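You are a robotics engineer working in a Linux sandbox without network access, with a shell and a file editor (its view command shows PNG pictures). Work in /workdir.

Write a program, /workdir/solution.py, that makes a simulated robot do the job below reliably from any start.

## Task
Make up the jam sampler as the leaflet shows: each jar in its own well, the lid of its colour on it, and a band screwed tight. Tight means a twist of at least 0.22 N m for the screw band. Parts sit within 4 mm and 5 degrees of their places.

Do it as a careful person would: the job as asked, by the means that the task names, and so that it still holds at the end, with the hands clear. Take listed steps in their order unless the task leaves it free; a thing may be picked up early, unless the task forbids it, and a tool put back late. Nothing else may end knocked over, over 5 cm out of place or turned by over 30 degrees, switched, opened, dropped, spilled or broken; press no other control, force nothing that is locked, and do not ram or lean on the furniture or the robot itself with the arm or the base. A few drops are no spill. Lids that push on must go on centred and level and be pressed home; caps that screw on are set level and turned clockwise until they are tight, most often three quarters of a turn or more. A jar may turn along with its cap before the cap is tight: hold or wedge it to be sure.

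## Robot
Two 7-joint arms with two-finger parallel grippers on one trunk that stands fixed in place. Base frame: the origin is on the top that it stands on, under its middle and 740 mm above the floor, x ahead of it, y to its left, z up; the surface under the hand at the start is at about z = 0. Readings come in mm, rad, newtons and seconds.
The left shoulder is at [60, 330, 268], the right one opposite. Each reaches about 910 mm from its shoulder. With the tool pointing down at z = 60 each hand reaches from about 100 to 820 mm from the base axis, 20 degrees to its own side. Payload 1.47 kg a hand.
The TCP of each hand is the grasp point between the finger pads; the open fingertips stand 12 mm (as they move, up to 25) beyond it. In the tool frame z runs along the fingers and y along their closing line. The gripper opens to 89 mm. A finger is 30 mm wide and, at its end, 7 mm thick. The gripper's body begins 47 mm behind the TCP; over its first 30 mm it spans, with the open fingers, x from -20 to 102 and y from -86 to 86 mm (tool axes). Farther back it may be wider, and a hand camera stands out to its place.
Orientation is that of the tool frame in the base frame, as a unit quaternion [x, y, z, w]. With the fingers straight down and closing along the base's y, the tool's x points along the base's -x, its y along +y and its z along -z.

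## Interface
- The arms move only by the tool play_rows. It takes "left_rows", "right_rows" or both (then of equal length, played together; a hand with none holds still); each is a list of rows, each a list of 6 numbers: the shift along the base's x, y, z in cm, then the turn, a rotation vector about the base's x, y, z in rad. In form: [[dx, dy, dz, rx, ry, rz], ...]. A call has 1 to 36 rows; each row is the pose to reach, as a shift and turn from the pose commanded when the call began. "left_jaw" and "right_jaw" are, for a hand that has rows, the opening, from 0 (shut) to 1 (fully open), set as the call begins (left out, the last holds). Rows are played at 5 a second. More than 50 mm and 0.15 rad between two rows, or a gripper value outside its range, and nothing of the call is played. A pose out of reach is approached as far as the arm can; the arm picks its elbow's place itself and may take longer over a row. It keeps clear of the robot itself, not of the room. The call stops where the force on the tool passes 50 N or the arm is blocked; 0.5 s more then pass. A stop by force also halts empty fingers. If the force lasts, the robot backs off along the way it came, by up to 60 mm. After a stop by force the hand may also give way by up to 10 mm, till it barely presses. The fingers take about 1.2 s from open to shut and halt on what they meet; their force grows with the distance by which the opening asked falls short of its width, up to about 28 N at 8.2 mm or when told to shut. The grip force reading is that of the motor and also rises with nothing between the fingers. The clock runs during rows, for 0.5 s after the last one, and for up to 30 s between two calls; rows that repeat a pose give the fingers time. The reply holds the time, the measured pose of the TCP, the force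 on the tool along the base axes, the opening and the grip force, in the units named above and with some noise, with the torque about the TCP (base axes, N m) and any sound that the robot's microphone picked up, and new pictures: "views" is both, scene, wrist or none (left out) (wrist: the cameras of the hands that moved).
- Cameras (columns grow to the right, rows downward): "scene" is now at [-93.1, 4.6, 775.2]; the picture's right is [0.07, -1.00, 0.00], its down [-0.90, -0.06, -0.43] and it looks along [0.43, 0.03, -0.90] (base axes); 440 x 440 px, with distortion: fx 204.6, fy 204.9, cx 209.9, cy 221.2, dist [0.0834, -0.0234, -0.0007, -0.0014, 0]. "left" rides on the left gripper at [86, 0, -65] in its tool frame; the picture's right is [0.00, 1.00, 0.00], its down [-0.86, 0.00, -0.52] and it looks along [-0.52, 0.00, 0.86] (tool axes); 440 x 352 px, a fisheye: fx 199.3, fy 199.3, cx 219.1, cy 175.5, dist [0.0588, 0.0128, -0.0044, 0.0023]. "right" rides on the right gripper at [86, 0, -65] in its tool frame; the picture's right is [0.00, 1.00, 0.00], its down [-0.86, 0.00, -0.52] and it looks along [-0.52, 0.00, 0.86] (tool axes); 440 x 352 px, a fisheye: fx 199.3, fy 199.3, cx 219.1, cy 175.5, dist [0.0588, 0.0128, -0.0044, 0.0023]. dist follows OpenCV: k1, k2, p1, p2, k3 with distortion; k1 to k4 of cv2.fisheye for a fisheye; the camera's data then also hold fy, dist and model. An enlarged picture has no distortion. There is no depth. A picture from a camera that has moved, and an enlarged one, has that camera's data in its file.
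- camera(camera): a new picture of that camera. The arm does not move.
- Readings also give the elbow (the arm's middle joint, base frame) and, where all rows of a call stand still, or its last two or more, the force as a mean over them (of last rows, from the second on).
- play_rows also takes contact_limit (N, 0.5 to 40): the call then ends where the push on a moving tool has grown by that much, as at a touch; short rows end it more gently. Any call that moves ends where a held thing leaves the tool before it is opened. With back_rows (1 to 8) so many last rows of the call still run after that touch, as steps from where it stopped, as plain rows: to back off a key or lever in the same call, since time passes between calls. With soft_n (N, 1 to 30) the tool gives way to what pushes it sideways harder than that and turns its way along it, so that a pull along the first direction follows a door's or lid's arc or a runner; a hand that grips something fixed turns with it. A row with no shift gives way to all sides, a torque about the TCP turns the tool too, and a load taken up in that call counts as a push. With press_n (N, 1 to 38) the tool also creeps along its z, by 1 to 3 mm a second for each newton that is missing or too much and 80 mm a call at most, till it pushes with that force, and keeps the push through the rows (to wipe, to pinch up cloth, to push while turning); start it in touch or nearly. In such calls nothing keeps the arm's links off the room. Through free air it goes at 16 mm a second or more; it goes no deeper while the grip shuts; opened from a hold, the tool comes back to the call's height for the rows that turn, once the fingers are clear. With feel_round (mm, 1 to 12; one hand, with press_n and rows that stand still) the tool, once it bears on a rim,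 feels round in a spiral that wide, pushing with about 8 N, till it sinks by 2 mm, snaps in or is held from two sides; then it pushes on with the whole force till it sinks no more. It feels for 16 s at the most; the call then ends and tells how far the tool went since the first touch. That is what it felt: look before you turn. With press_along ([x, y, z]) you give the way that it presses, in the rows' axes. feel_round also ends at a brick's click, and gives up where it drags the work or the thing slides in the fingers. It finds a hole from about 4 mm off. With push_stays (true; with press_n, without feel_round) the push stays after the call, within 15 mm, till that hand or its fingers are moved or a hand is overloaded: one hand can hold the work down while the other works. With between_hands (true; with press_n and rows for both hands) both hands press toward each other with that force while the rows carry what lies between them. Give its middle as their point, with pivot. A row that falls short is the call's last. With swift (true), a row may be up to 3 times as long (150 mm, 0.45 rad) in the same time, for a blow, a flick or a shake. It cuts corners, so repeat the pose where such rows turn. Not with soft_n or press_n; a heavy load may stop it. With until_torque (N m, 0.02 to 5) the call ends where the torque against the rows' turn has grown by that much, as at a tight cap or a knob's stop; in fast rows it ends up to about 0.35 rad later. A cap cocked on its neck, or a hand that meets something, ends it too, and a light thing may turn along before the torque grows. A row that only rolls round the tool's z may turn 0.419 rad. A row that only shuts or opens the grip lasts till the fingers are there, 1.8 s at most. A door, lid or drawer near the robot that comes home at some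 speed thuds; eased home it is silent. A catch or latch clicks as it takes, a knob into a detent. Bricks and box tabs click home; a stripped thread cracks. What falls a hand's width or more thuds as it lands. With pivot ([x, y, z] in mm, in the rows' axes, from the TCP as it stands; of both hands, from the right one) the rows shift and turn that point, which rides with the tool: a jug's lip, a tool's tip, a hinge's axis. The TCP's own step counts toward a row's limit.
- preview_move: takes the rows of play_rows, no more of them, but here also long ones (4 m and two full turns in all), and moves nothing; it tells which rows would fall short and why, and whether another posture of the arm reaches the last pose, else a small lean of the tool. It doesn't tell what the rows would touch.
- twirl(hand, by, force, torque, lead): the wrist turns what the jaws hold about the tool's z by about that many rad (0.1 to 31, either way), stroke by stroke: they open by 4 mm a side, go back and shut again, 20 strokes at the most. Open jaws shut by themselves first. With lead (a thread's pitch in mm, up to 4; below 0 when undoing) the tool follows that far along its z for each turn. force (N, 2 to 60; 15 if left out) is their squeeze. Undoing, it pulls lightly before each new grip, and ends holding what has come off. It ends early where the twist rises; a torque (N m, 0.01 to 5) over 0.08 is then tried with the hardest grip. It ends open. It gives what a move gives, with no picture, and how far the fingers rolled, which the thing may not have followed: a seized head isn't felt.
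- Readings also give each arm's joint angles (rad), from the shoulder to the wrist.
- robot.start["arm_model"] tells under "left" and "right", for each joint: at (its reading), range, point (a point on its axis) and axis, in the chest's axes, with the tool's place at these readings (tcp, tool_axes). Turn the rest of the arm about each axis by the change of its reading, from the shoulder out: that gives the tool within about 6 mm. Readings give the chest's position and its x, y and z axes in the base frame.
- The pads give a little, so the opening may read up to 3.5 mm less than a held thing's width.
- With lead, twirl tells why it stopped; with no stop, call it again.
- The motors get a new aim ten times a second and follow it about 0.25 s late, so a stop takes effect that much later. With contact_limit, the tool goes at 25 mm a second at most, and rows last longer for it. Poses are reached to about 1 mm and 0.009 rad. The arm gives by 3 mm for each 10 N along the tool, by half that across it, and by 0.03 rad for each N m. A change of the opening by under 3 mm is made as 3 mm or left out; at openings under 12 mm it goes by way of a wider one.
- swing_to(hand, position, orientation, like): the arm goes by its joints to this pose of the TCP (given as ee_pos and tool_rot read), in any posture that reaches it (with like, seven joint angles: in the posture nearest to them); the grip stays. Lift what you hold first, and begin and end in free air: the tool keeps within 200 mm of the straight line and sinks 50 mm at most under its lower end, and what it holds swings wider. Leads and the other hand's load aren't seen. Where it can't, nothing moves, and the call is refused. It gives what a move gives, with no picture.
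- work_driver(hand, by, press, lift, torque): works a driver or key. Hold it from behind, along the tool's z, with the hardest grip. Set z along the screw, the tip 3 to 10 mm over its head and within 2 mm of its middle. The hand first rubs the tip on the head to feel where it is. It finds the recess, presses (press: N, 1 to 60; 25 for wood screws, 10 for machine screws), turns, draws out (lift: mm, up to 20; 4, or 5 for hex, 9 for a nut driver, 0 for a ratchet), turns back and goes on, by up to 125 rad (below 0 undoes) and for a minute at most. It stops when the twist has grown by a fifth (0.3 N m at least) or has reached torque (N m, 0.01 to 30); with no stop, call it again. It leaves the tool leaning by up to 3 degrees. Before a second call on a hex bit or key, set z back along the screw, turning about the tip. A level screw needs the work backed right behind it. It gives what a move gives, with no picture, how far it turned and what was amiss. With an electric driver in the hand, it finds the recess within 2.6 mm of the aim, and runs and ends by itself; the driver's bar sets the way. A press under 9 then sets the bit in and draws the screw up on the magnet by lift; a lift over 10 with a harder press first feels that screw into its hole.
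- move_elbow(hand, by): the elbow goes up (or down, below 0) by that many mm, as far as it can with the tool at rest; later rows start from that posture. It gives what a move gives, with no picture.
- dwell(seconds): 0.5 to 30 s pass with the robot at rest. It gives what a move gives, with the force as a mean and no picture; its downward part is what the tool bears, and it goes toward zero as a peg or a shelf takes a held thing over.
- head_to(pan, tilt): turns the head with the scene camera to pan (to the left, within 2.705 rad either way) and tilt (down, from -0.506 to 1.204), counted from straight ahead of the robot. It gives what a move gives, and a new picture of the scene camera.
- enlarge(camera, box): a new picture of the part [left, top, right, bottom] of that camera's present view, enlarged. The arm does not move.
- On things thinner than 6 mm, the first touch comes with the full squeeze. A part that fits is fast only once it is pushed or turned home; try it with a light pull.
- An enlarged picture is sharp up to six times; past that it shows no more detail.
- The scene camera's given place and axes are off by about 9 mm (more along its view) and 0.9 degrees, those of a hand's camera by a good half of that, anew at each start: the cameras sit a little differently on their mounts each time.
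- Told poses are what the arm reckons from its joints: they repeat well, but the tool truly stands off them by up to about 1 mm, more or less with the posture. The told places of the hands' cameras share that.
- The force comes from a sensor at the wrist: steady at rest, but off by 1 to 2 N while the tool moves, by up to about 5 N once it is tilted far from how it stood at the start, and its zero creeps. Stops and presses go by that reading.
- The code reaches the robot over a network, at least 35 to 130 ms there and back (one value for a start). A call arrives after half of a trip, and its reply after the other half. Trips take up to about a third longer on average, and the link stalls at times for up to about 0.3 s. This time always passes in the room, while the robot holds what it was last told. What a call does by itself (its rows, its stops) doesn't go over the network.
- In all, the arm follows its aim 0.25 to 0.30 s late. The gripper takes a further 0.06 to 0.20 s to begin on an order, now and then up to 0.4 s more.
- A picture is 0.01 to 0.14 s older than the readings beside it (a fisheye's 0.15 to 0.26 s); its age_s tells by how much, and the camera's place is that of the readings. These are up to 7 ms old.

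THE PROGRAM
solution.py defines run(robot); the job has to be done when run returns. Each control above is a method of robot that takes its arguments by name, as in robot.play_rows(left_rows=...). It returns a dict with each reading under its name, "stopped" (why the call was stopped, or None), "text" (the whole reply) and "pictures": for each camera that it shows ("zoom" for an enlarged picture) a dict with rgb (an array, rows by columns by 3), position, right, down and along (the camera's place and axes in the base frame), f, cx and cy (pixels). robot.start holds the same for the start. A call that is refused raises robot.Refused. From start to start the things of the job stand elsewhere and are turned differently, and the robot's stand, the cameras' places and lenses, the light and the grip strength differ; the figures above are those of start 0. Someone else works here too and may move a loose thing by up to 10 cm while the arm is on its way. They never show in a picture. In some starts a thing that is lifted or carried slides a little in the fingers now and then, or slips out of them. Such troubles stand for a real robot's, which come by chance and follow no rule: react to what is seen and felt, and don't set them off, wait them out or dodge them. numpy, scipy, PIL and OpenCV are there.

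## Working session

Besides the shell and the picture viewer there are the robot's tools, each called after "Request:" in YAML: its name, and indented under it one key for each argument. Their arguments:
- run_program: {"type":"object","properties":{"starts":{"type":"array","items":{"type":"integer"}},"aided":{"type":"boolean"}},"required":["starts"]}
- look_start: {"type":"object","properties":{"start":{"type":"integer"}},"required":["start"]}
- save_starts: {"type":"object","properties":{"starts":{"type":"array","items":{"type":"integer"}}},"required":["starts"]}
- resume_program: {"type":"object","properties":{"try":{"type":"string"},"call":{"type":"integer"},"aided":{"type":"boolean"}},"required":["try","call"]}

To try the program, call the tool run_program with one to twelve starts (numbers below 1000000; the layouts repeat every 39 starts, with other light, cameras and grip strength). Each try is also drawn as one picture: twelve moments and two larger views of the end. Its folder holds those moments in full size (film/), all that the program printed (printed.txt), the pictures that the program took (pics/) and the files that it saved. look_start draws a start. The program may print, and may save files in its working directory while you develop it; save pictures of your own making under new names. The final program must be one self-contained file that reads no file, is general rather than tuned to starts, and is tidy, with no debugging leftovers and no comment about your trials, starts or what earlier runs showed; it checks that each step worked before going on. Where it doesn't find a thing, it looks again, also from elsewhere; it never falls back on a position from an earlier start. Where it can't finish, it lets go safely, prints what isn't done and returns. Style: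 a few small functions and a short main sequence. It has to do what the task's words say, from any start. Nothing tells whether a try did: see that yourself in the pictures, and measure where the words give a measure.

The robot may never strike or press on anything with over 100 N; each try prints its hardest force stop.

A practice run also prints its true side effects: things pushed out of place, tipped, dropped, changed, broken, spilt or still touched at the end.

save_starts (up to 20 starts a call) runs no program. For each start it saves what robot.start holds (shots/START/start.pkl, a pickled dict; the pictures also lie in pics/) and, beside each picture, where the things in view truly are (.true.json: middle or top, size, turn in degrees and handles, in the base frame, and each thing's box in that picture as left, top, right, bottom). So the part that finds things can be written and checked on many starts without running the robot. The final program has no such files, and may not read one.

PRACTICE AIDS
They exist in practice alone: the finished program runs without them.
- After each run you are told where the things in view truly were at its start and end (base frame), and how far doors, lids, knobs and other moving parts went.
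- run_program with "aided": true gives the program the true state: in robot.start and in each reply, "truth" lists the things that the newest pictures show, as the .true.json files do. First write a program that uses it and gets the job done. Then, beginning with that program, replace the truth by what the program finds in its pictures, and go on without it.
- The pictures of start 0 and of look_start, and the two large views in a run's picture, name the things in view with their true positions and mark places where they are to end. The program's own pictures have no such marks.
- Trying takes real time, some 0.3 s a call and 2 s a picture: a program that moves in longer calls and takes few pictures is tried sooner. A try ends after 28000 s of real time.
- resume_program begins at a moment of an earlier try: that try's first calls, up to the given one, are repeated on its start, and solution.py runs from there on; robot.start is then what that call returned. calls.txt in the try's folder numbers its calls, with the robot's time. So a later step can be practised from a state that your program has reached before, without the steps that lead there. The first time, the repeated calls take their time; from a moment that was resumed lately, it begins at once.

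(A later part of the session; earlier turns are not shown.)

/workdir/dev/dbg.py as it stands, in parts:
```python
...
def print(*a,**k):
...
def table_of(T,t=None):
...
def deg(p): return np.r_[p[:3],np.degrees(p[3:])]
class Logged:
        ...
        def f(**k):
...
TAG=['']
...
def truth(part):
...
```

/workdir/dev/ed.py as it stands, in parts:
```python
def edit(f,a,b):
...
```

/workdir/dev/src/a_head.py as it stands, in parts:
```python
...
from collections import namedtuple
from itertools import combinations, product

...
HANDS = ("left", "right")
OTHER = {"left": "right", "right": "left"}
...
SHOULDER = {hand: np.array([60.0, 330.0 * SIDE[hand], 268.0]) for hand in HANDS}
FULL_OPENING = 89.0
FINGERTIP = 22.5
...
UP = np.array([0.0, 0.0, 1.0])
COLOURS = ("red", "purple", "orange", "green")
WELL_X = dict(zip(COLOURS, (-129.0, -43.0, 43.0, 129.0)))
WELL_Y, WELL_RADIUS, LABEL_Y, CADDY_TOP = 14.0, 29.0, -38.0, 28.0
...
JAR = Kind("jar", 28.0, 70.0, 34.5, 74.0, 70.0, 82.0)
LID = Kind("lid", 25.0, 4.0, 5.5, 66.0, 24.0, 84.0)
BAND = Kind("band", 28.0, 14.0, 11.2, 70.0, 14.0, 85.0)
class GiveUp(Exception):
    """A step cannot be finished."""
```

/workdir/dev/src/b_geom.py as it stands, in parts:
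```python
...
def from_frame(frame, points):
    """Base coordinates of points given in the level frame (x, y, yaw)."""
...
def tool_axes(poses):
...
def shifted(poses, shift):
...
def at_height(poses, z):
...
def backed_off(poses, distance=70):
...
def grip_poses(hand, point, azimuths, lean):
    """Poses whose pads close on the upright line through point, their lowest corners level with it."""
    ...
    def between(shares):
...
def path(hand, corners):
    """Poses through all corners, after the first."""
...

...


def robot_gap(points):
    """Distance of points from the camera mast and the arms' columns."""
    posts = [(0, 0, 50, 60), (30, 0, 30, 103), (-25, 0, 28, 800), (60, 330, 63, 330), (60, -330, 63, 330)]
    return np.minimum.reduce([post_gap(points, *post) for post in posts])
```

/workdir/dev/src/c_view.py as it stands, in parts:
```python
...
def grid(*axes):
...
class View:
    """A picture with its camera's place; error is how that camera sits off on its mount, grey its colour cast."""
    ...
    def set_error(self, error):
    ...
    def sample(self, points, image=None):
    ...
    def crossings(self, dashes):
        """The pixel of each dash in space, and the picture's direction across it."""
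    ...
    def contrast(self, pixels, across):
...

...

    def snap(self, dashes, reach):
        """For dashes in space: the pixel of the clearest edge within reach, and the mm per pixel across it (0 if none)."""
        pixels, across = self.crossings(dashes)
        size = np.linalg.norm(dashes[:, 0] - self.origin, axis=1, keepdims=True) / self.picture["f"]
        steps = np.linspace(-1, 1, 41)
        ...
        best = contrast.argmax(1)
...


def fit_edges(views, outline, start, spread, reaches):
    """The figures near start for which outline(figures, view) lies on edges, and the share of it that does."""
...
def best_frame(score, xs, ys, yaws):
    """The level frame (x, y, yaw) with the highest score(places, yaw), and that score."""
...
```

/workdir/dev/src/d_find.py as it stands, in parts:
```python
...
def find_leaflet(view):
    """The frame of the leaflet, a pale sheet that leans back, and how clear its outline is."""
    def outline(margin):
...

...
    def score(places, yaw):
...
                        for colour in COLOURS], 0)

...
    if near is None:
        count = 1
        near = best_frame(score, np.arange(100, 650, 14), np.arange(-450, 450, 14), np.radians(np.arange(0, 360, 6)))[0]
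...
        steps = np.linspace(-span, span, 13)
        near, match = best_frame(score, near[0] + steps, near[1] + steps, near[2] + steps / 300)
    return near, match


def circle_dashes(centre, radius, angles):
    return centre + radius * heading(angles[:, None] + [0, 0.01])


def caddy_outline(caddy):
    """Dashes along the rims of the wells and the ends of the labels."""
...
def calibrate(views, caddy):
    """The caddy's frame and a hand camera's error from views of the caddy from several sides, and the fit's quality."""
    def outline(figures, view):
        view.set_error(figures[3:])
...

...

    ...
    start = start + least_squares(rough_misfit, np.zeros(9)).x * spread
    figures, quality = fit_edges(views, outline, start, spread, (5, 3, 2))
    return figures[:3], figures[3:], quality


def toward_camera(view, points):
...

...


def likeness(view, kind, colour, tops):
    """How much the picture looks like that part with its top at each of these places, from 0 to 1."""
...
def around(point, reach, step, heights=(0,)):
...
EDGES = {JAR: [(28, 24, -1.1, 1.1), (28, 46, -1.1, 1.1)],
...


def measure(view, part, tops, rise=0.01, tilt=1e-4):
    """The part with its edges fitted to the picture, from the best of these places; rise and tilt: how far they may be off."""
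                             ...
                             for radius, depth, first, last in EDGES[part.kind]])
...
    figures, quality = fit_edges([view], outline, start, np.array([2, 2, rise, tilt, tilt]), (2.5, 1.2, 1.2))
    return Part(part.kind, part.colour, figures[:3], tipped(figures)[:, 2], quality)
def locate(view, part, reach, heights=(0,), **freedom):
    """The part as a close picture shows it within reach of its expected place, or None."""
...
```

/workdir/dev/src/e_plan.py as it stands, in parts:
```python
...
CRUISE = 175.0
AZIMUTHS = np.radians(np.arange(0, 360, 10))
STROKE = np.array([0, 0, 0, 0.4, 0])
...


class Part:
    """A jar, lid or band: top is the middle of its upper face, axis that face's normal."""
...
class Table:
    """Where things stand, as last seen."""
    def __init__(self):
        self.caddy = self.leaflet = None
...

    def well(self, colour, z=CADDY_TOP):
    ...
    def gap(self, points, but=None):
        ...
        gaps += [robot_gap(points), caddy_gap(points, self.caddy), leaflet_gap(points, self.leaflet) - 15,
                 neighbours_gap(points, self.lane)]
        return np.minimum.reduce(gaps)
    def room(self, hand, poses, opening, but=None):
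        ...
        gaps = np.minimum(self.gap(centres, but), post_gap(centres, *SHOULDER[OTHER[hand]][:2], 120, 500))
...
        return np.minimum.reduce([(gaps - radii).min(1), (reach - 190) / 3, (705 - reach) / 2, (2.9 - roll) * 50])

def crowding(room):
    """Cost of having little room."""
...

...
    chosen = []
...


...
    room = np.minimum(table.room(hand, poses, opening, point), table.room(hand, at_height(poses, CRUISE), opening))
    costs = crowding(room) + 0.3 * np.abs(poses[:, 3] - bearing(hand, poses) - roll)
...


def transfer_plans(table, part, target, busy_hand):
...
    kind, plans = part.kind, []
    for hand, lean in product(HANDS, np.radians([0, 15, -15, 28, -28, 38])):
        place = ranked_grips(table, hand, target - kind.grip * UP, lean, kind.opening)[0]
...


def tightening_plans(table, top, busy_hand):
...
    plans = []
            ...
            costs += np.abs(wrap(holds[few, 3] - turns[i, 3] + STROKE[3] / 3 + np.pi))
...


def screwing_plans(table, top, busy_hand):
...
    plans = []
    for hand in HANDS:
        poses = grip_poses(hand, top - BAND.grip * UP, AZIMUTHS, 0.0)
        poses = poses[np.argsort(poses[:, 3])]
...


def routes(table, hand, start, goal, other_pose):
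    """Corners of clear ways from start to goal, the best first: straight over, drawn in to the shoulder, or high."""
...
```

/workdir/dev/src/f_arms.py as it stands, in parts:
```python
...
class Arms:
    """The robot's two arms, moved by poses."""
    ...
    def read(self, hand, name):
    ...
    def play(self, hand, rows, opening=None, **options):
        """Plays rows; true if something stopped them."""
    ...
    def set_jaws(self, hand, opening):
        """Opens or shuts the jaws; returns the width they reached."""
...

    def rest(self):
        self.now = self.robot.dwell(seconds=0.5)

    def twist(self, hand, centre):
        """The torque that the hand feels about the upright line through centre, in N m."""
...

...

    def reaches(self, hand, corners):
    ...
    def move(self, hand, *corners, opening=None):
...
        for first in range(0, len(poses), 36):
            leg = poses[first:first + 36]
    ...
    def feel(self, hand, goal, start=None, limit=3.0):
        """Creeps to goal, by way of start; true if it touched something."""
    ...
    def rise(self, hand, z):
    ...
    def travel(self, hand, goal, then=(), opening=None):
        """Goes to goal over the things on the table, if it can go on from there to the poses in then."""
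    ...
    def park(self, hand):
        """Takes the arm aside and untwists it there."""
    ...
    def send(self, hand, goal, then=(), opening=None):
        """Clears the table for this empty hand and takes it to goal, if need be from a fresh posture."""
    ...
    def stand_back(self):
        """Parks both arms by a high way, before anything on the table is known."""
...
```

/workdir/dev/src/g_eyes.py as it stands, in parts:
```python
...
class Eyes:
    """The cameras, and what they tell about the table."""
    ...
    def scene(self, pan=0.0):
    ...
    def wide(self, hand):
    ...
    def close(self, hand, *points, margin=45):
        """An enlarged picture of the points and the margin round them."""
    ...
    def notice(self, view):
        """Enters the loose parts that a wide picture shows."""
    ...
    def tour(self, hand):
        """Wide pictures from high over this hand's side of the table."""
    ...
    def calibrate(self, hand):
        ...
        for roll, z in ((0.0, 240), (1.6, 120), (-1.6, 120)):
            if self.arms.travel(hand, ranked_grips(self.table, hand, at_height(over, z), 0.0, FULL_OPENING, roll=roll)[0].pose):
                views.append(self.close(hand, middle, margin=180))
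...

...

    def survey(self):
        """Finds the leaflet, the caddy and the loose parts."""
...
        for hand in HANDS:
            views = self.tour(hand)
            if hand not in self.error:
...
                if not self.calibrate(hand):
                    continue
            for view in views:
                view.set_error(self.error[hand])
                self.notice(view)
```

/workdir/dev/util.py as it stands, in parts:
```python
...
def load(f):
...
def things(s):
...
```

View /workdir/view/a.png

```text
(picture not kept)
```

```bash
cd /workdir/dev; python3 - <<'E'
from ed import *
between('b_geom.py','def neighbours_gap','def robot_gap','''def neighbours_gap(points, lane):
    """Distance of points from the back of the table outside this job's lane, where other jobs have their tall things."""
    x, y, z = np.moveaxis(points, -1, 0)
    return np.maximum.reduce([np.minimum(y - min(lane), max(lane) - y), 480 - x, z - 320])


''')
edit('e_plan.py','neighbours_gap(points, self.leaflet)','neighbours_gap(points, self.lane)')
edit('e_plan.py','self.loose, self.clutter, self.filled = [], [], {}','self.loose, self.clutter, self.lane = [], [], []\n        self.filled = {}  # for each colour, the kind of part that was last put at its well')
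edit('e_plan.py','''        return np.minimum.reduce([(gaps - radii)''','''        gaps = np.minimum(gaps, np.where(radii > 15, centres[..., 2] - 15, np.inf))
        return np.minimum.reduce([(gaps - radii)''')
edit('e_plan.py','''def ranked_grips(table, hand, point, lean, opening, azimuths=AZIMUTHS, roll=0.0):''','''def shortlist(plans):
    """The best few of these plans that differ from one another."""
    chosen = []
    for plan in sorted(plans, key=lambda plan: plan.cost):
        if plan.cost < 60 and len(chosen) < 6 and all(
                plan.hand != other.hand or np.abs((plan.pose - other.pose)[3:] * [1, 2]).max() > 0.4 for other in chosen):
            chosen.append(plan)
    return chosen


def ranked_grips(table, hand, point, lean, opening, roll=0.0):''')
edit('e_plan.py','"""(cost, pose) for gripping at point, the best first."""\n    poses = grip_poses(hand, point, azimuths, lean)','"""Plans for gripping at point, the best first."""\n    poses = grip_poses(hand, point, AZIMUTHS, lean)')
edit('e_plan.py','return [(costs[i], poses[i]) for i in np.argsort(costs)]','return [Plan(costs[i], hand, poses[i], None) for i in np.argsort(costs)]')
edit('e_plan.py','AZIMUTHS = np.radians(np.arange(0, 360, 10))\n','AZIMUTHS = np.radians(np.arange(0, 360, 10))\nSTROKE = np.array([0, 0, 0, 0.4, 0])\nPlan = namedtuple("Plan", "cost hand pose second")\n')
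between('e_plan.py','def transfer_plans','def tightening_plans','''def transfer_plans(table, part, target, busy_hand):
    """Plans for bringing part to target: a pose to pick it and a second one to place it."""
    kind, plans = part.kind, []
    for hand, lean in product(HANDS, np.radians([0, 15, -15, 28, -28, 38])):
        place = ranked_grips(table, hand, target - kind.grip * UP, lean, kind.opening)[0]
        cost = place.cost + 5 * abs(lean) + 0.5 * (hand != busy_hand) + np.linalg.norm(part.top - SHOULDER[hand]) / 150
        plans += [Plan(cost + pick.cost, hand, pick.pose, place.pose)
                  for pick in ranked_grips(table, hand, part.top - kind.grip * UP, lean, kind.opening)]
    return shortlist(plans)


''')
edit('e_plan.py','''"""(cost, turning hand, its pose on the band, the other hand's on the jar), leaning apart, the best first."""''','''"""Plans for two hands that lean apart: the turning hand's pose on the band and, second, the other one's on the jar."""''')
edit('e_plan.py','''            plans.append((costs.min(), hand, turns[i], holds[few[costs.argmin()]]))
    return sorted(plans, key=lambda plan: plan[0])''','''            plans.append(Plan(costs.min(), hand, turns[i], holds[few[costs.argmin()]]))
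    return shortlist(plans)''')
between('e_plan.py','def screwing_plans','def routes','''def screwing_plans(table, top, busy_hand):
    """Plans for long clockwise strokes of an upright hand: from a pose to a second one."""
    plans = []
    for hand in HANDS:
        poses = grip_poses(hand, top - BAND.grip * UP, AZIMUTHS, 0.0)
        poses = poses[np.argsort(poses[:, 3])]
        room = np.minimum(table.room(hand, poses, 66, top), table.room(hand, at_height(poses, CRUISE), 66))
        for last, first in combinations(range(len(poses)), 2):
            strokes = 7.5 / (poses[first, 3] - poses[last, 3])
            cost = np.ceil(strokes) + strokes / 4 + crowding(room[last:first + 1].min()) + 2 * (hand != busy_hand)
            plans.append(Plan(cost, hand, poses[first], poses[last]))
    return shortlist(plans)


''')
edit('a_head.py','import product','import combinations, product')
edit('f_arms.py','''        """Moves through free air; true if it arrived."""
        poses = path(hand, [self.pose(hand), *corners])
''','''        """Moves through free air and settles; true if it arrived."""
        poses = np.vstack([path(hand, [self.pose(hand), *corners]), corners[-1], corners[-1]])
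''')
edit('f_arms.py','''    def rest(self):
        self.now = self.robot.dwell(seconds=0.5)
''','''    def rest(self):
        self.now = self.robot.dwell(seconds=0.5)

    def twist(self, hand, centre):
        """The torque that the hand feels about the upright line through centre, in N m."""
        lever = (self.read(hand, "ee_pos") - centre) / 1000
        return self.read(hand, "wrist_torque")[2] + np.cross(lever, self.read(hand, "contact_force"))[2]

    def turn(self, hand, angle, step, **options):
        """Turns the hand clockwise about the upright; true if something stopped it."""
        angles = np.linspace(0, angle, int(abs(angle) / step) + 2)[1:]
        return self.play(hand, np.outer(angles, [0, 0, 0, 0, 0, -1]), **options)
''')
between('d_find.py','def find_caddy','def circle_dashes','''def find_caddy(view, near=None, filled=()):
    """The rough frame of the caddy, by its row of coloured labels or the jars in it, and how well they match."""
    def score(places, yaw):
        return np.mean([np.sqrt(view.sample(places + from_frame((0, 0, yaw), marks[colour][:count]), soft[colour]).mean(1))
                        for colour in COLOURS], 0)

    label, jar = grid([0, -36, -18, 18, 36], [LABEL_Y], [CADDY_TOP]), grid([0, -16, 16], [WELL_Y, WELL_Y - 16, WELL_Y + 16], [76])
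    marks = {colour: (jar if colour in filled else label) + [x, 0, 0] for colour, x in WELL_X.items()}
    soft = {colour: cv2.GaussianBlur(view.tints[colour], (0, 0), 8 * view.picture["f"] / view.origin[2]) for colour in COLOURS}
    if near is None:
        count = 1
        near = best_frame(score, np.arange(100, 650, 14), np.arange(-450, 450, 14), np.radians(np.arange(0, 360, 6)))[0]
    count = None
    for span in (30, 5):
        steps = np.linspace(-span, span, 13)
        near, match = best_frame(score, near[0] + steps, near[1] + steps, near[2] + steps / 300)
    return near, match


''')
edit('d_find.py','''def likeness(''','''def find_well(view, well):
    """The middle of the well's rim near its expected place, or None."""
    dashes = circle_dashes(0, WELL_RADIUS, toward_camera(view, well) + np.linspace(-2.1, 2.1, 48))
    start = view.best_place(dashes[::2], around(well, 10, 0.8))
    middle, quality = fit_edges([view], lambda place, _: place + dashes, start, np.array([2, 2, 0.01]), (2.5, 1.5))
    print("well", middle - well, "%.2f" % quality)  #dbg
    return middle if quality > 0.5 else None


def likeness(''')
between('d_find.py','    pixels, across = view.crossings(tops','    figures, quality','''    start = np.append(view.best_place(outline(np.append([0, 0, 0], part.axis[:2]))[::2], tops), part.axis[:2])
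''')
edit('c_view.py','''    def snap(''','''    def best_place(self, dashes, places):
        """The place at which the dashes lie on the most edges."""
        pixels, across = self.crossings(places[:, None, None] + dashes)
        width = max(0.7 * self.picture["f"] / np.linalg.norm(places[0] - self.origin), 1)
        return places[np.tanh(4 * self.contrast(pixels, width * across)).sum(1).argmax()]

    def snap(''')
between('d_find.py','         LID: [(20','def measure','''         LID: [(20, -0.6, -1.5, 1.5), (20, -0.6, 1.6, 4.7), (24.9, -0.6, 1.2, 5.1)],
         BAND: [(20.7, -0.6, -1.8, 1.8), (27.6, -0.6, -1.5, 1.5), (27.6, -0.6, 1.6, 4.7)]}


''')
edit('g_eyes.py','FULL_OPENING, roll=roll)[0][1])','FULL_OPENING, roll=roll)[0].pose)')
between('g_eyes.py','    def survey(','','''    def follow_caddy(self, hand):
        """Checks that the caddy still stands where it did, and notes its new place if not."""
        table, view = self.table, self.wide(hand)
        found, match = find_caddy(view, table.caddy, table.filled)
        elsewhere, other_match = find_caddy(view, None, table.filled)
        print("caddy", (found - table.caddy) * [1, 1, 57], "%.2f %.2f" % (match, other_match))  #dbg
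        if other_match > match + 0.1:
            found, match = elsewhere, other_match
        if match > 0.5 and np.abs(caddy_outline(found) - caddy_outline(table.caddy)).max() > 12:
            table.caddy = found

    def survey(self):
        """Finds the leaflet, the caddy and the loose parts."""
        table, overview = self.table, []
        if table.leaflet is None:
            overview = [self.scene()]
            table.leaflet = find_leaflet(overview[0])[0]
            table.lane = [table.leaflet[1] - 480, table.leaflet[1] + 480]
        for hand in HANDS:
            views = self.tour(hand)
            if hand not in self.error:
                table.caddy = max((find_caddy(view) for view in overview + views[-2:]), key=lambda found: found[1])[0]
                if not self.calibrate(hand):
                    continue
            for view in views:
                view.set_error(self.error[hand])
                self.notice(view)


''')
E
cat > src/h_job.py <<'E'
# ---------------------------------------------------------------- the steps

AIMING = 195.0
TIGHT = 0.33
NUDGES = [(0, 0, 0), (0, 0, 0), (-1.3, 0, 0), (1.3, 0, 0), (0, -1.3, 0), (0, 1.3, 0)]
Hold = namedtuple("Hold", "hand part origin top axis")  # origin: the pose it was picked at; top and axis: in the tool frame


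class Job:
    """The steps of the job; each checks its result, tries again, and raises GiveUp if it cannot be done."""

    def __init__(self, robot):
        self.table = Table()
        self.arms = Arms(robot, self.table)
        self.eyes = Eyes(robot, self.arms, self.table)
        self.hold = None

    def note_hold(self, hand, part, origin, seen):
        axes = self.arms.axes(hand)
        self.hold = Hold(hand, part, origin, (seen.top - self.arms.read(hand, "ee_pos")) @ axes, seen.axis @ axes)

    def held_part(self):
        """The held part where the hand has it now."""
        hand, part, _, top, axis = self.hold
        axes = self.arms.axes(hand)
        return Part(part.kind, part.colour, self.arms.read(hand, "ee_pos") + axes @ top, axes @ axis)

    def still_held(self):
        return abs(self.arms.read(self.hold.hand, "width") - 2 * self.hold.part.kind.radius + 1) < 3

    def pose_for(self, top, azimuth):
        """The pose that has the held part upright with its top there."""
        pose = np.array([0, 0, 0, azimuth, np.arctan2(-self.hold.axis[0], -self.hold.axis[2])])
        return shifted(pose, top - tool_axes(pose) @ self.hold.top)

    def let_go(self):
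        hand, opening = self.hold.hand, self.hold.part.kind.opening
        self.hold = None
        self.arms.set_jaws(hand, opening)
        self.arms.rise(hand, CRUISE - 15)

    def put_back(self):
        """Sets the held part down where it was taken, or failing that where the hand is."""
        hand, part, origin = self.hold[:3]
        if self.still_held():
            self.arms.travel(hand, at_height(origin, CRUISE))
            self.arms.feel(hand, at_height(self.arms.pose(hand), 20))
            self.table.loose.append(part)
        self.let_go()

    def look_around(self, hand):
        self.arms.move(hand, at_height(self.arms.pose(hand), 240), opening=FULL_OPENING)
        self.eyes.notice(self.eyes.wide(hand))

    def inspect(self, hand, part):
        """The part as the hand above it sees it: where it should stand, else at any height and tilt. None if it is gone."""
        view = self.eyes.close(hand, part.top, part.top - part.kind.height * UP, margin=55)
        seen = locate(view, part, 18)
        if not seen or seen.score < 0.75:
            askew = locate(view, part, 18, np.arange(part.kind.height, 100, 4) - part.top[2], rise=3, tilt=0.1)
            return askew if askew and (not seen or askew.score > seen.score + 0.15) else seen
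        return seen

    def pick(self, part, colour):
        """Takes the part, in a way that suits the well of this colour; true if it is in the hand."""
        arms, table, kind = self.arms, self.table, part.kind
        hover = max(122, part.top[2] + 60)
        table.lane += [part.top[1] - 170, part.top[1] + 170]
        for cost, hand, grip, second in transfer_plans(table, part, table.well(colour, kind.end_top), arms.busy):
            print("plan", hand, "%.1f" % cost, deg(grip), deg(second))  #dbg
            if arms.send(hand, at_height(grip, hover), [grip], kind.opening):
                break
        else:
            table.loose.remove(part)
            return False
        seen = self.inspect(hand, part)
        table.loose.remove(part)
        if not seen:
            table.clutter = []
            self.look_around(hand)
            return False
        shift = seen.top - part.top
        if np.linalg.norm(shift) < 8 and self.grasp(hand, seen, shifted(grip, shift)):
            return True
        table.loose.append(seen)
        return False

    def grasp(self, hand, part, grip):
        """Lowers the hand round the part and shuts it; true if width and picture show it held."""
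        arms = self.arms
        if arms.feel(hand, grip, at_height(grip, arms.pose(hand)[2]), limit=5) and arms.pose(hand)[2] > grip[2] + 2:
            for side in (-1, 1):
                x, y, z = arms.read(hand, "ee_pos") + arms.axes(hand) @ [0, side * (part.kind.opening / 2 + 4), FINGERTIP]
                self.table.clutter.append((x, y, 8, z + 5))
            return False
        arms.set_jaws(hand, 0)
        self.note_hold(hand, part, grip, part)
        if self.still_held():
            seen = measure(self.eyes.close(hand, part.top, part.top - part.kind.height * UP), part, around(part.top, 5, 0.5))
            print("gripped", seen.top - part.top, "%.2f" % seen.score, truth(seen))  #dbg
            if seen.score > 0.45:
                self.note_hold(hand, seen, grip, seen)
                return True
        self.let_go()
        return False

    def check_hold(self, view):
        """Notes how the held part has slid or tipped in the fingers; true if it can still be set in level."""
        held = self.held_part()
        seen = measure(view, held, around(held.top, 4, 1, np.arange(-10, 4)), rise=3, tilt=0.05)
        print("held", seen.top - held.top, np.degrees(seen.axis[:2]), "%.2f" % seen.score, truth(held))  #dbg
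        if np.linalg.norm(seen.top - held.top) > 1.4 or np.linalg.norm(seen.axis - held.axis) > 0.035:
            self.note_hold(*self.hold[:3], seen)
        return seen.score > 0.45 and abs(self.hold.axis[1]) < 0.07

    def aim(self, colour):
        """Looks at the held part and its place in one picture; returns where its top is to go, or None."""
        table, kind = self.table, self.hold.part.kind
        view = self.eyes.close(self.hold.hand, self.held_part().top, table.well(colour))
        if not self.check_hold(view):
            return None
        if kind is JAR:
            place = find_well(view, table.well(colour))
        else:
            below = table.filled[colour]
            seen = locate(view, Part(below, colour, table.well(colour, below.end_top)), 12)
            place = seen and seen.top
        return None if place is None else at_height(place, kind.end_top)

    def carry(self, colour):
        """Takes the held part over its well; true if it got there."""
        hand, kind = self.hold.hand, self.hold.part.kind
        top = self.table.well(colour, kind.end_top)
        for plan in shortlist(ranked_grips(self.table, hand, top - kind.grip * UP, self.pose_for(top, 0)[4], kind.opening)):
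            goal = self.pose_for(top, plan.pose[3])
            if self.arms.travel(hand, at_height(goal, AIMING), [goal]) or not self.still_held():
                return self.still_held()
        return False

    def lower(self, top):
        """Feels the held part down until it bears; true if its top got down to there."""
        arms, hand = self.arms, self.hold.hand
        goal = self.pose_for(top, arms.pose(hand)[3])
        if arms.move(hand, shifted(goal, 22 * UP)):
            arms.feel(hand, shifted(goal, -4 * UP), shifted(goal, 22 * UP), limit=6 if self.hold.part.kind is JAR else 3)
        print("touch", self.held_part().top - top, truth(self.held_part()))  #dbg
        return self.still_held() and self.held_part().top[2] < top[2] + 7.5

    def place(self, colour):
        """Sets the held part down in its place and lets go of it; true if it is seen to sit there."""
        arms, hand, part = self.arms, self.hold.hand, self.hold.part
        for nudge in NUDGES:
            if not self.carry(colour):
                break
            self.eyes.follow_caddy(hand)
            top = self.aim(colour)
            if top is not None and self.lower(top + nudge):
                if part.kind is BAND:
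                    arms.play(hand, np.zeros((3, 6)), press_n=7, press_along=[0, 0, -1])
                self.let_go()
                if self.sits(hand, Part(part.kind, colour, top)):
                    return True
                break
        if self.hold:
            self.put_back()
        self.look_around(hand)
        return False

    def view_placed(self, hand, part):
        """The part at a well, with its height and tilt, as the hand above it sees it."""
        view = self.eyes.close(hand, part.top, at_height(part.top, CADDY_TOP))
        seen = measure(view, part, around(part.top, 9, 0.8, (0, 2.5, 5)), rise=2, tilt=0.04)
        print("placed", seen.top - part.top, np.degrees(seen.axis[:2]), "%.2f" % seen.score, truth(part))  #dbg
        return seen

    def sits(self, hand, part):
        """Whether a part that was just set down lies level in its place; if it lies askew, it counts as loose again."""
        if part.kind is JAR:
            return bool(locate(self.eyes.close(hand, part.top, at_height(part.top, CADDY_TOP)), part, 4))
        seen = self.view_placed(hand, part)
        if seen.score > 0.5 and np.linalg.norm((seen.top - part.top)[:2]) < 3 and np.linalg.norm(seen.axis[:2]) < 0.06:
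            return True
        if seen.score > 0.5:
            self.table.loose.append(seen)
        return False

    def bring(self, kind, colour):
        """Puts a part of this kind at the well of this colour."""
        table, surveys = self.table, 0
        for _ in range(12):
            TAG[0] = f"{kind.name} {colour}"; print("=====", TAG[0])  #dbg
            parts = [part for part in table.loose if part.kind is kind and part.colour in (colour, None)]
            if parts:
                if self.pick(max(parts, key=lambda part: (part.colour == colour, part.top[1])), colour) and self.place(colour):
                    table.filled[colour], table.clutter = kind, []
                    return
            elif surveys < 2:
                surveys += 1
                self.eyes.survey()
        raise GiveUp(f"no {kind.name} could be brought there")

    def screw_on(self, colour):
        """Runs the band down its thread, pressing lightly so that the jar stands still, until it is seen seated."""
        arms, band = self.arms, Part(BAND, colour, self.table.well(colour, BAND.end_top))
        for cost, hand, first, last in screwing_plans(self.table, band.top, arms.busy):
            print("screw plan", hand, "%.1f" % cost, deg(first), deg(last))  #dbg
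            if not arms.send(hand, at_height(first, CRUISE - 15), [first, last], 66):
                continue
            angle, first = first[3] - last[3], shifted(first, self.view_placed(hand, band).top - band.top)
            if arms.feel(hand, first, at_height(first, CRUISE - 15), limit=5):
                continue
            for _ in range(int(10 / angle) + 1):
                arms.set_jaws(hand, 0)
                seated = arms.turn(hand, angle, 0.2, press_n=7, until_torque=0.09)
                print("stroke", truth(band))  #dbg
                arms.set_jaws(hand, 66)
                if seated:
                    break
                first = at_height(first, arms.pose(hand)[2])
                arms.move(hand, shifted(first, 8 * UP))
                arms.move(hand, first)
            arms.rise(hand, CRUISE - 15)
            seen = self.view_placed(hand, band)
            if seen.score > 0.5 and seen.top[2] < BAND.end_top + 1.5:
                return
        raise GiveUp("the band does not run down its thread")

    def take_hold(self, plan, band):
        """Brings one hand round the band and shuts the other on the jar; returns both poses and the band's top, or None."""
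        arms, (_, hand, turn, hold), other = self.arms, plan, OTHER[plan.hand]
        print("tighten plan", hand, "%.1f" % plan.cost, deg(turn), deg(hold))  #dbg
        if not arms.send(hand, at_height(turn, CRUISE), [turn, turn - STROKE], 66):
            return None
        jar = Part(JAR, band.colour, at_height(band.top, JAR.end_top))
        seen = measure(self.eyes.close(hand, band.top, at_height(band.top, CADDY_TOP)), jar, around(jar.top, 10, 0.8))
        print("jar", seen.top - jar.top, "%.2f" % seen.score, truth(seen))  #dbg
        if seen.score < 0.4:
            self.eyes.follow_caddy(hand)
            return None
        turn, hold = shifted(turn, seen.top - jar.top), shifted(hold, seen.top - jar.top)
        if arms.feel(hand, turn, at_height(turn, CRUISE), limit=6) or not arms.travel(other, backed_off(hold), [hold], 70):
            return None
        if not arms.feel(other, hold, backed_off(hold), limit=6) and abs(arms.set_jaws(other, 0) - 55) < 3:
            return turn, hold, seen.top
        arms.set_jaws(other, 70)
        arms.move(other, backed_off(hold))
        return None

    def wrench(self, hand, turn, centre):
        """Turns the band in short strokes; true once the hand feels it tight."""
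        arms = self.arms
        for _ in range(8):
            slack = arms.twist(hand, centre)
            arms.set_jaws(hand, 0)
            arms.turn(hand, STROKE[3], 0.014, pivot=(centre - arms.read(hand, "ee_pos")).tolist(), until_torque=TIGHT + 0.07)
            twist = arms.twist(hand, centre) - slack
            print("twist", "%.2f" % twist, truth(Part(BAND, None, centre)), truth(Part(JAR, None, centre)))  #dbg
            arms.set_jaws(hand, 66)
            if twist > TIGHT:
                return True
            arms.move(hand, turn)
        return False

    def tighten(self, colour):
        """Turns the band tight with one hand while the other holds the jar."""
        TAG[0] = f"tighten {colour}"; print("=====", TAG[0])  #dbg
        arms, band = self.arms, Part(BAND, colour, self.table.well(colour, BAND.end_top))
        for plan in tightening_plans(self.table, band.top, arms.busy):
            grips = self.take_hold(plan, band)
            if grips:
                turn, hold, centre = grips
                tight = self.wrench(plan.hand, turn, centre)
                arms.set_jaws(OTHER[plan.hand], 70)
                arms.move(OTHER[plan.hand], backed_off(hold))
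                arms.park(OTHER[plan.hand])
                if tight:
                    return
        raise GiveUp("the band could not be turned tight")


def run(robot):
    job = Job(robot)
    job.arms.stand_back()
    job.eyes.survey()
    for part in job.table.loose: print("loose", part.kind.name, part.colour, part.top, "%.2f" % part.score, truth(part))  #dbg
    colours = sorted(COLOURS, key=lambda colour: -job.table.well(colour)[1])
    for kind in (JAR, LID, BAND):
        for colour in colours:
            job.bring(kind, colour)
            if kind is BAND:
                job.screw_on(colour)
    for colour in colours:
        job.tighten(colour)
    for hand in HANDS:
        job.arms.park(hand)
    print("DONE")  #dbg
E
cd ..; dev/build.sh; cat > dev/plan_test.py <<'E'
exec(open('/workdir/dev/env.py').read())
LF={}
for s in (map(int,sys.argv[1:]) if sys.argv[1:] else range(39)):
    t=table_of(things(s)); out=[]; t0=time.time()
    if t.leaflet is None: t.leaflet=find_leaflet(View(load(f'/workdir/shots/{s}/pics/000_scene.png')))[0]
    t.lane=[t.leaflet[1]-480,t.leaflet[1]+480]
    cs=sorted(COLOURS,key=lambda c:-t.well(c)[1])
    for kind in (JAR,LID,BAND):
        for c in cs:
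            p=max([p for p in t.loose if p.kind is kind and p.colour in(c,None)],key=lambda p:p.top[1]); t.lane+=[p.top[1]-170,p.top[1]+170]
            pl=transfer_plans(t,p,t.well(c,kind.end_top),'right')
            if not pl or pl[0].cost>9: out.append(f"{kind.name}-{c}:"+(f"{pl[0].hand[0]}{np.degrees(pl[0].pose[4]):.0f}[{pl[0].cost:.0f}]" if pl else 'NONE'))
            t.loose.remove(p); t.filled[c]=kind
            if kind is BAND:
                pl=screwing_plans(t,t.well(c,85),'right')
                if not pl or pl[0].cost>7: out.append(f"screw-{c}:"+(f"{pl[0].hand[0]}{np.degrees(pl[0].pose[3]-pl[0].second[3]):.0f}[{pl[0].cost:.0f}]" if pl else 'NONE'))
    print(s,' '.join(out),'||',' '.join('%.0f(%d)'%(pl[0].cost,len(pl)) if pl else 'NONE' for c in COLOURS for pl in [tightening_plans(t,t.well(c,85),'right')]))
E
time python3 dev/plan_test.py
```

```text
1167 solution.py
0  || 3(6) 4(6) 4(6) 3(6)
1  || 4(6) 6(6) 6(6) 6(6)
2 band-purple:l28[9] || 3(6) 4(6) 4(6) 4(6)
3 screw-green:l110[13] screw-orange:l110[8] || 4(6) 8(6) 11(6) 5(6)
4  || 3(6) 4(6) 6(6) 5(6)
5  || 3(6) 7(6) 8(6) 7(6)
6 screw-red:NONE || 15(5) 5(6) 6(6) 4(6)
7 screw-red:l310[8] band-purple:l28[24] screw-purple:r240[18] || 7(6) 12(6) 9(6) 4(6)
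8  || 5(6) 7(6) 6(6) 3(6)
9  || 4(6) 8(6) 7(6) 9(6)
10 screw-green:NONE || 3(6) 7(6) 9(6) 10(6)
11 screw-green:NONE || 3(6) 7(6) 10(6) 9(6)
12  || 3(6) 7(6) 7(6) 4(6)
13 band-orange:r28[27] || 3(6) 6(6) 7(6) 7(6)
14  || 3(6) 5(6) 4(6) 4(6)
15  || 3(6) 4(6) 5(6) 5(6)
16 band-red:l38[28] || 5(6) 7(6) 6(6) 3(6)
17  || 3(6) 7(6) 7(6) 4(6)
18 band-purple:l38[28] || 3(6) 4(6) 4(6) 4(6)
19  || 3(6) 5(6) 5(6) 4(6)
20  || 4(6) 4(6) 5(6) 4(6)
21  || 8(6) 6(6) 6(6) 4(6)
22  || 3(6) 4(6) 4(6) 4(6)
23 band-red:r28[13] || 3(6) 5(6) 7(6) 6(6)
24  || 4(6) 5(6) 5(6) 3(6)
25  || 6(6) 6(6) 5(6) 3(6)
26 band-green:l28[13] band-purple:r38[28] || 5(6) 9(6) 7(6) 3(6)
27  || 3(6) 4(6) 5(6) 5(6)
28  || 3(6) 4(6) 4(6) 4(6)
29  || 3(6) 7(6) 8(6) 6(6)
30  || 4(6) 6(6) 6(6) 3(6)
31  || 4(6) 7(6) 7(6) 5(6)
32  || 5(6) 7(6) 6(6) 4(6)
33 band-green:l28[9] || 4(6) 7(6) 8(6) 7(6)
34  || 3(6) 5(6) 7(6) 18(6)
35  || 4(6) 6(6) 9(6) 8(6)
36  || 3(6) 5(6) 6(6) 5(6)
37 screw-red:NONE || 12(6) 6(6) 6(6) 3(6)
38  || 4(6) 7(6) 6(6) 4(6)
real	3m4.206s
user	3m2.124s
sys	0m2.232s
```

```bash
cd /workdir; wc -l dev/src/*.py; cat dev/build.sh; cat dev/dbg.py
```

```text
   37 dev/src/a_head.py
  146 dev/src/b_geom.py
  121 dev/src/c_view.py
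  144 dev/src/d_find.py
  133 dev/src/e_plan.py
  129 dev/src/f_arms.py
  103 dev/src/g_eyes.py
  296 dev/src/h_job.py
 1109 total
#!/bin/bash
# build.sh final | build.sh [extra files]   (lines ending in #dbg are left out of the final build)
cd /workdir
if [ "$1" = final ]; then cat dev/src/*.py | grep -v '#dbg$' > solution.py; else cat dev/src/*.py dev/dbg.py "$@" > solution.py; fi
python3 -m py_compile solution.py && wc -l solution.py

# ======== debug appendix
import time, pickle
np.set_printoptions(precision=1,suppress=True,linewidth=220)
import builtins
def print(*a,**k):
    with open('log.txt','a') as g: builtins.print(*a,**k,file=g)
FL={'strawberry':'red','grape':'purple','peach':'orange','mint':'green'}
def table_of(T,t=None):
    t=t or Table(); t.loose=[]
    for x in T:
        n=x['name']; c=x['centre']; top=[c[0],c[1],x['foot_top_z'][1]]
        if n=='jam caddy': t.caddy=np.array([c[0],c[1],np.radians(x['yaw'])])
        elif 'leaflet' in n: t.leaflet=np.array([c[0],c[1],np.radians(x['yaw'])])
        elif n.endswith('jam jar'): t.loose.append(Part(JAR,FL[n.split()[0]],top))
        elif n.endswith('flat lid'): t.loose.append(Part(LID,n.split()[0],top))
        elif n=='screw band': t.loose.append(Part(BAND,None,top))
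    return t
def deg(p): return np.r_[p[:3],np.degrees(p[3:])]
class Logged:
    def __init__(s,robot): s.r=robot; s.start=robot.start; s.Refused=robot.Refused; s.n=0; s.log=[]; s.last=robot.start; s.truth=robot.start.get('truth'); LOG[:]=[s]
    def __getattr__(s,name):
        def f(**k):
            s.n+=1; t0=time.time()
            try: r=getattr(s.r,name)(**k)
            except s.Refused as e: print('   REFUSED',name,e); raise
            if 'left_ee_pos' in r: s.last=r
            if r.get('truth'): s.truth=r['truth']
            h='left' if ('left_rows' in k or 'left' in (k.get('hand'),k.get('camera'))) else 'right'
            if name=='preview_move':
                if 'every row' not in r['text']: print(f'  #{s.n} preview',r['text'][:230])
            elif name in('play_rows','swing_to','move_elbow'):
                R=Rotation.from_quat(r[h+'_tool_rot']).as_matrix()
                o={a:b for a,b in k.items() if 'rows' not in a and a!='pivot'}
                print(f"  #{s.n} t{r['time']:.0f} {h[0]} n{len(k.get(h+'_rows',[]))}",np.array(r[h+'_ee_pos']),'%.0f/%.1f'%(np.degrees(np.arctan2(R[0,1],-R[1,1])),np.degrees(np.arctan2(-R[2,0],-R[2,2]))),'F',np.array(r[h+'_contact_force']),'Tz',r[h+'_wrist_torque'][2],'w',r[h+'_width'],'q',np.array(r[h+'_joint angles']),' '.join(f'{a[-9:]}={b:.2f}' if isinstance(b,float) else f'{a[-9:]}={b}' for a,b in o.items()),(r['stopped'] or '')[11:110])
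            if r.get('pictures'):
                for c,p in r['pictures'].items():
                    q={a:b for a,b in p.items() if a!='rgb'}; q['png']=cv2.imencode('.png',np.ascontiguousarray(p['rgb'][:,:,::-1]))[1].tobytes()
                    q.update(cam=k.get('camera',c),n=s.n,truth=r.get('truth'),tag=TAG[0],cal=ERR.get(k.get('camera')),readings={a:b for a,b in s.last.items() if a.startswith(('left_','right_','time'))})
                    with open('log.pkl','ab') as g: pickle.dump(q,g)
            return r
        return f
TAG=['']
LOG=[]
def truth(part):
    T=LOG and LOG[0].truth
    if not T: return ''
    c=[x for x in T if x['name'].endswith(part.kind.name)]
    if not c: return 'T?'
    def top(x): return np.array([*x['centre'][:2],x['centre'][2]+part.kind.height/2])
    x=min(c,key=lambda x:np.linalg.norm(top(x)-part.top))
    return f"T{top(x)-part.top} tilt {x['tilt']} yaw {x['yaw']}"
ERR={}
_run=run
def run(robot):
    import traceback
    try: _run(Logged(robot))
    except Exception: print('CRASH',traceback.format_exc()[-700:])
```

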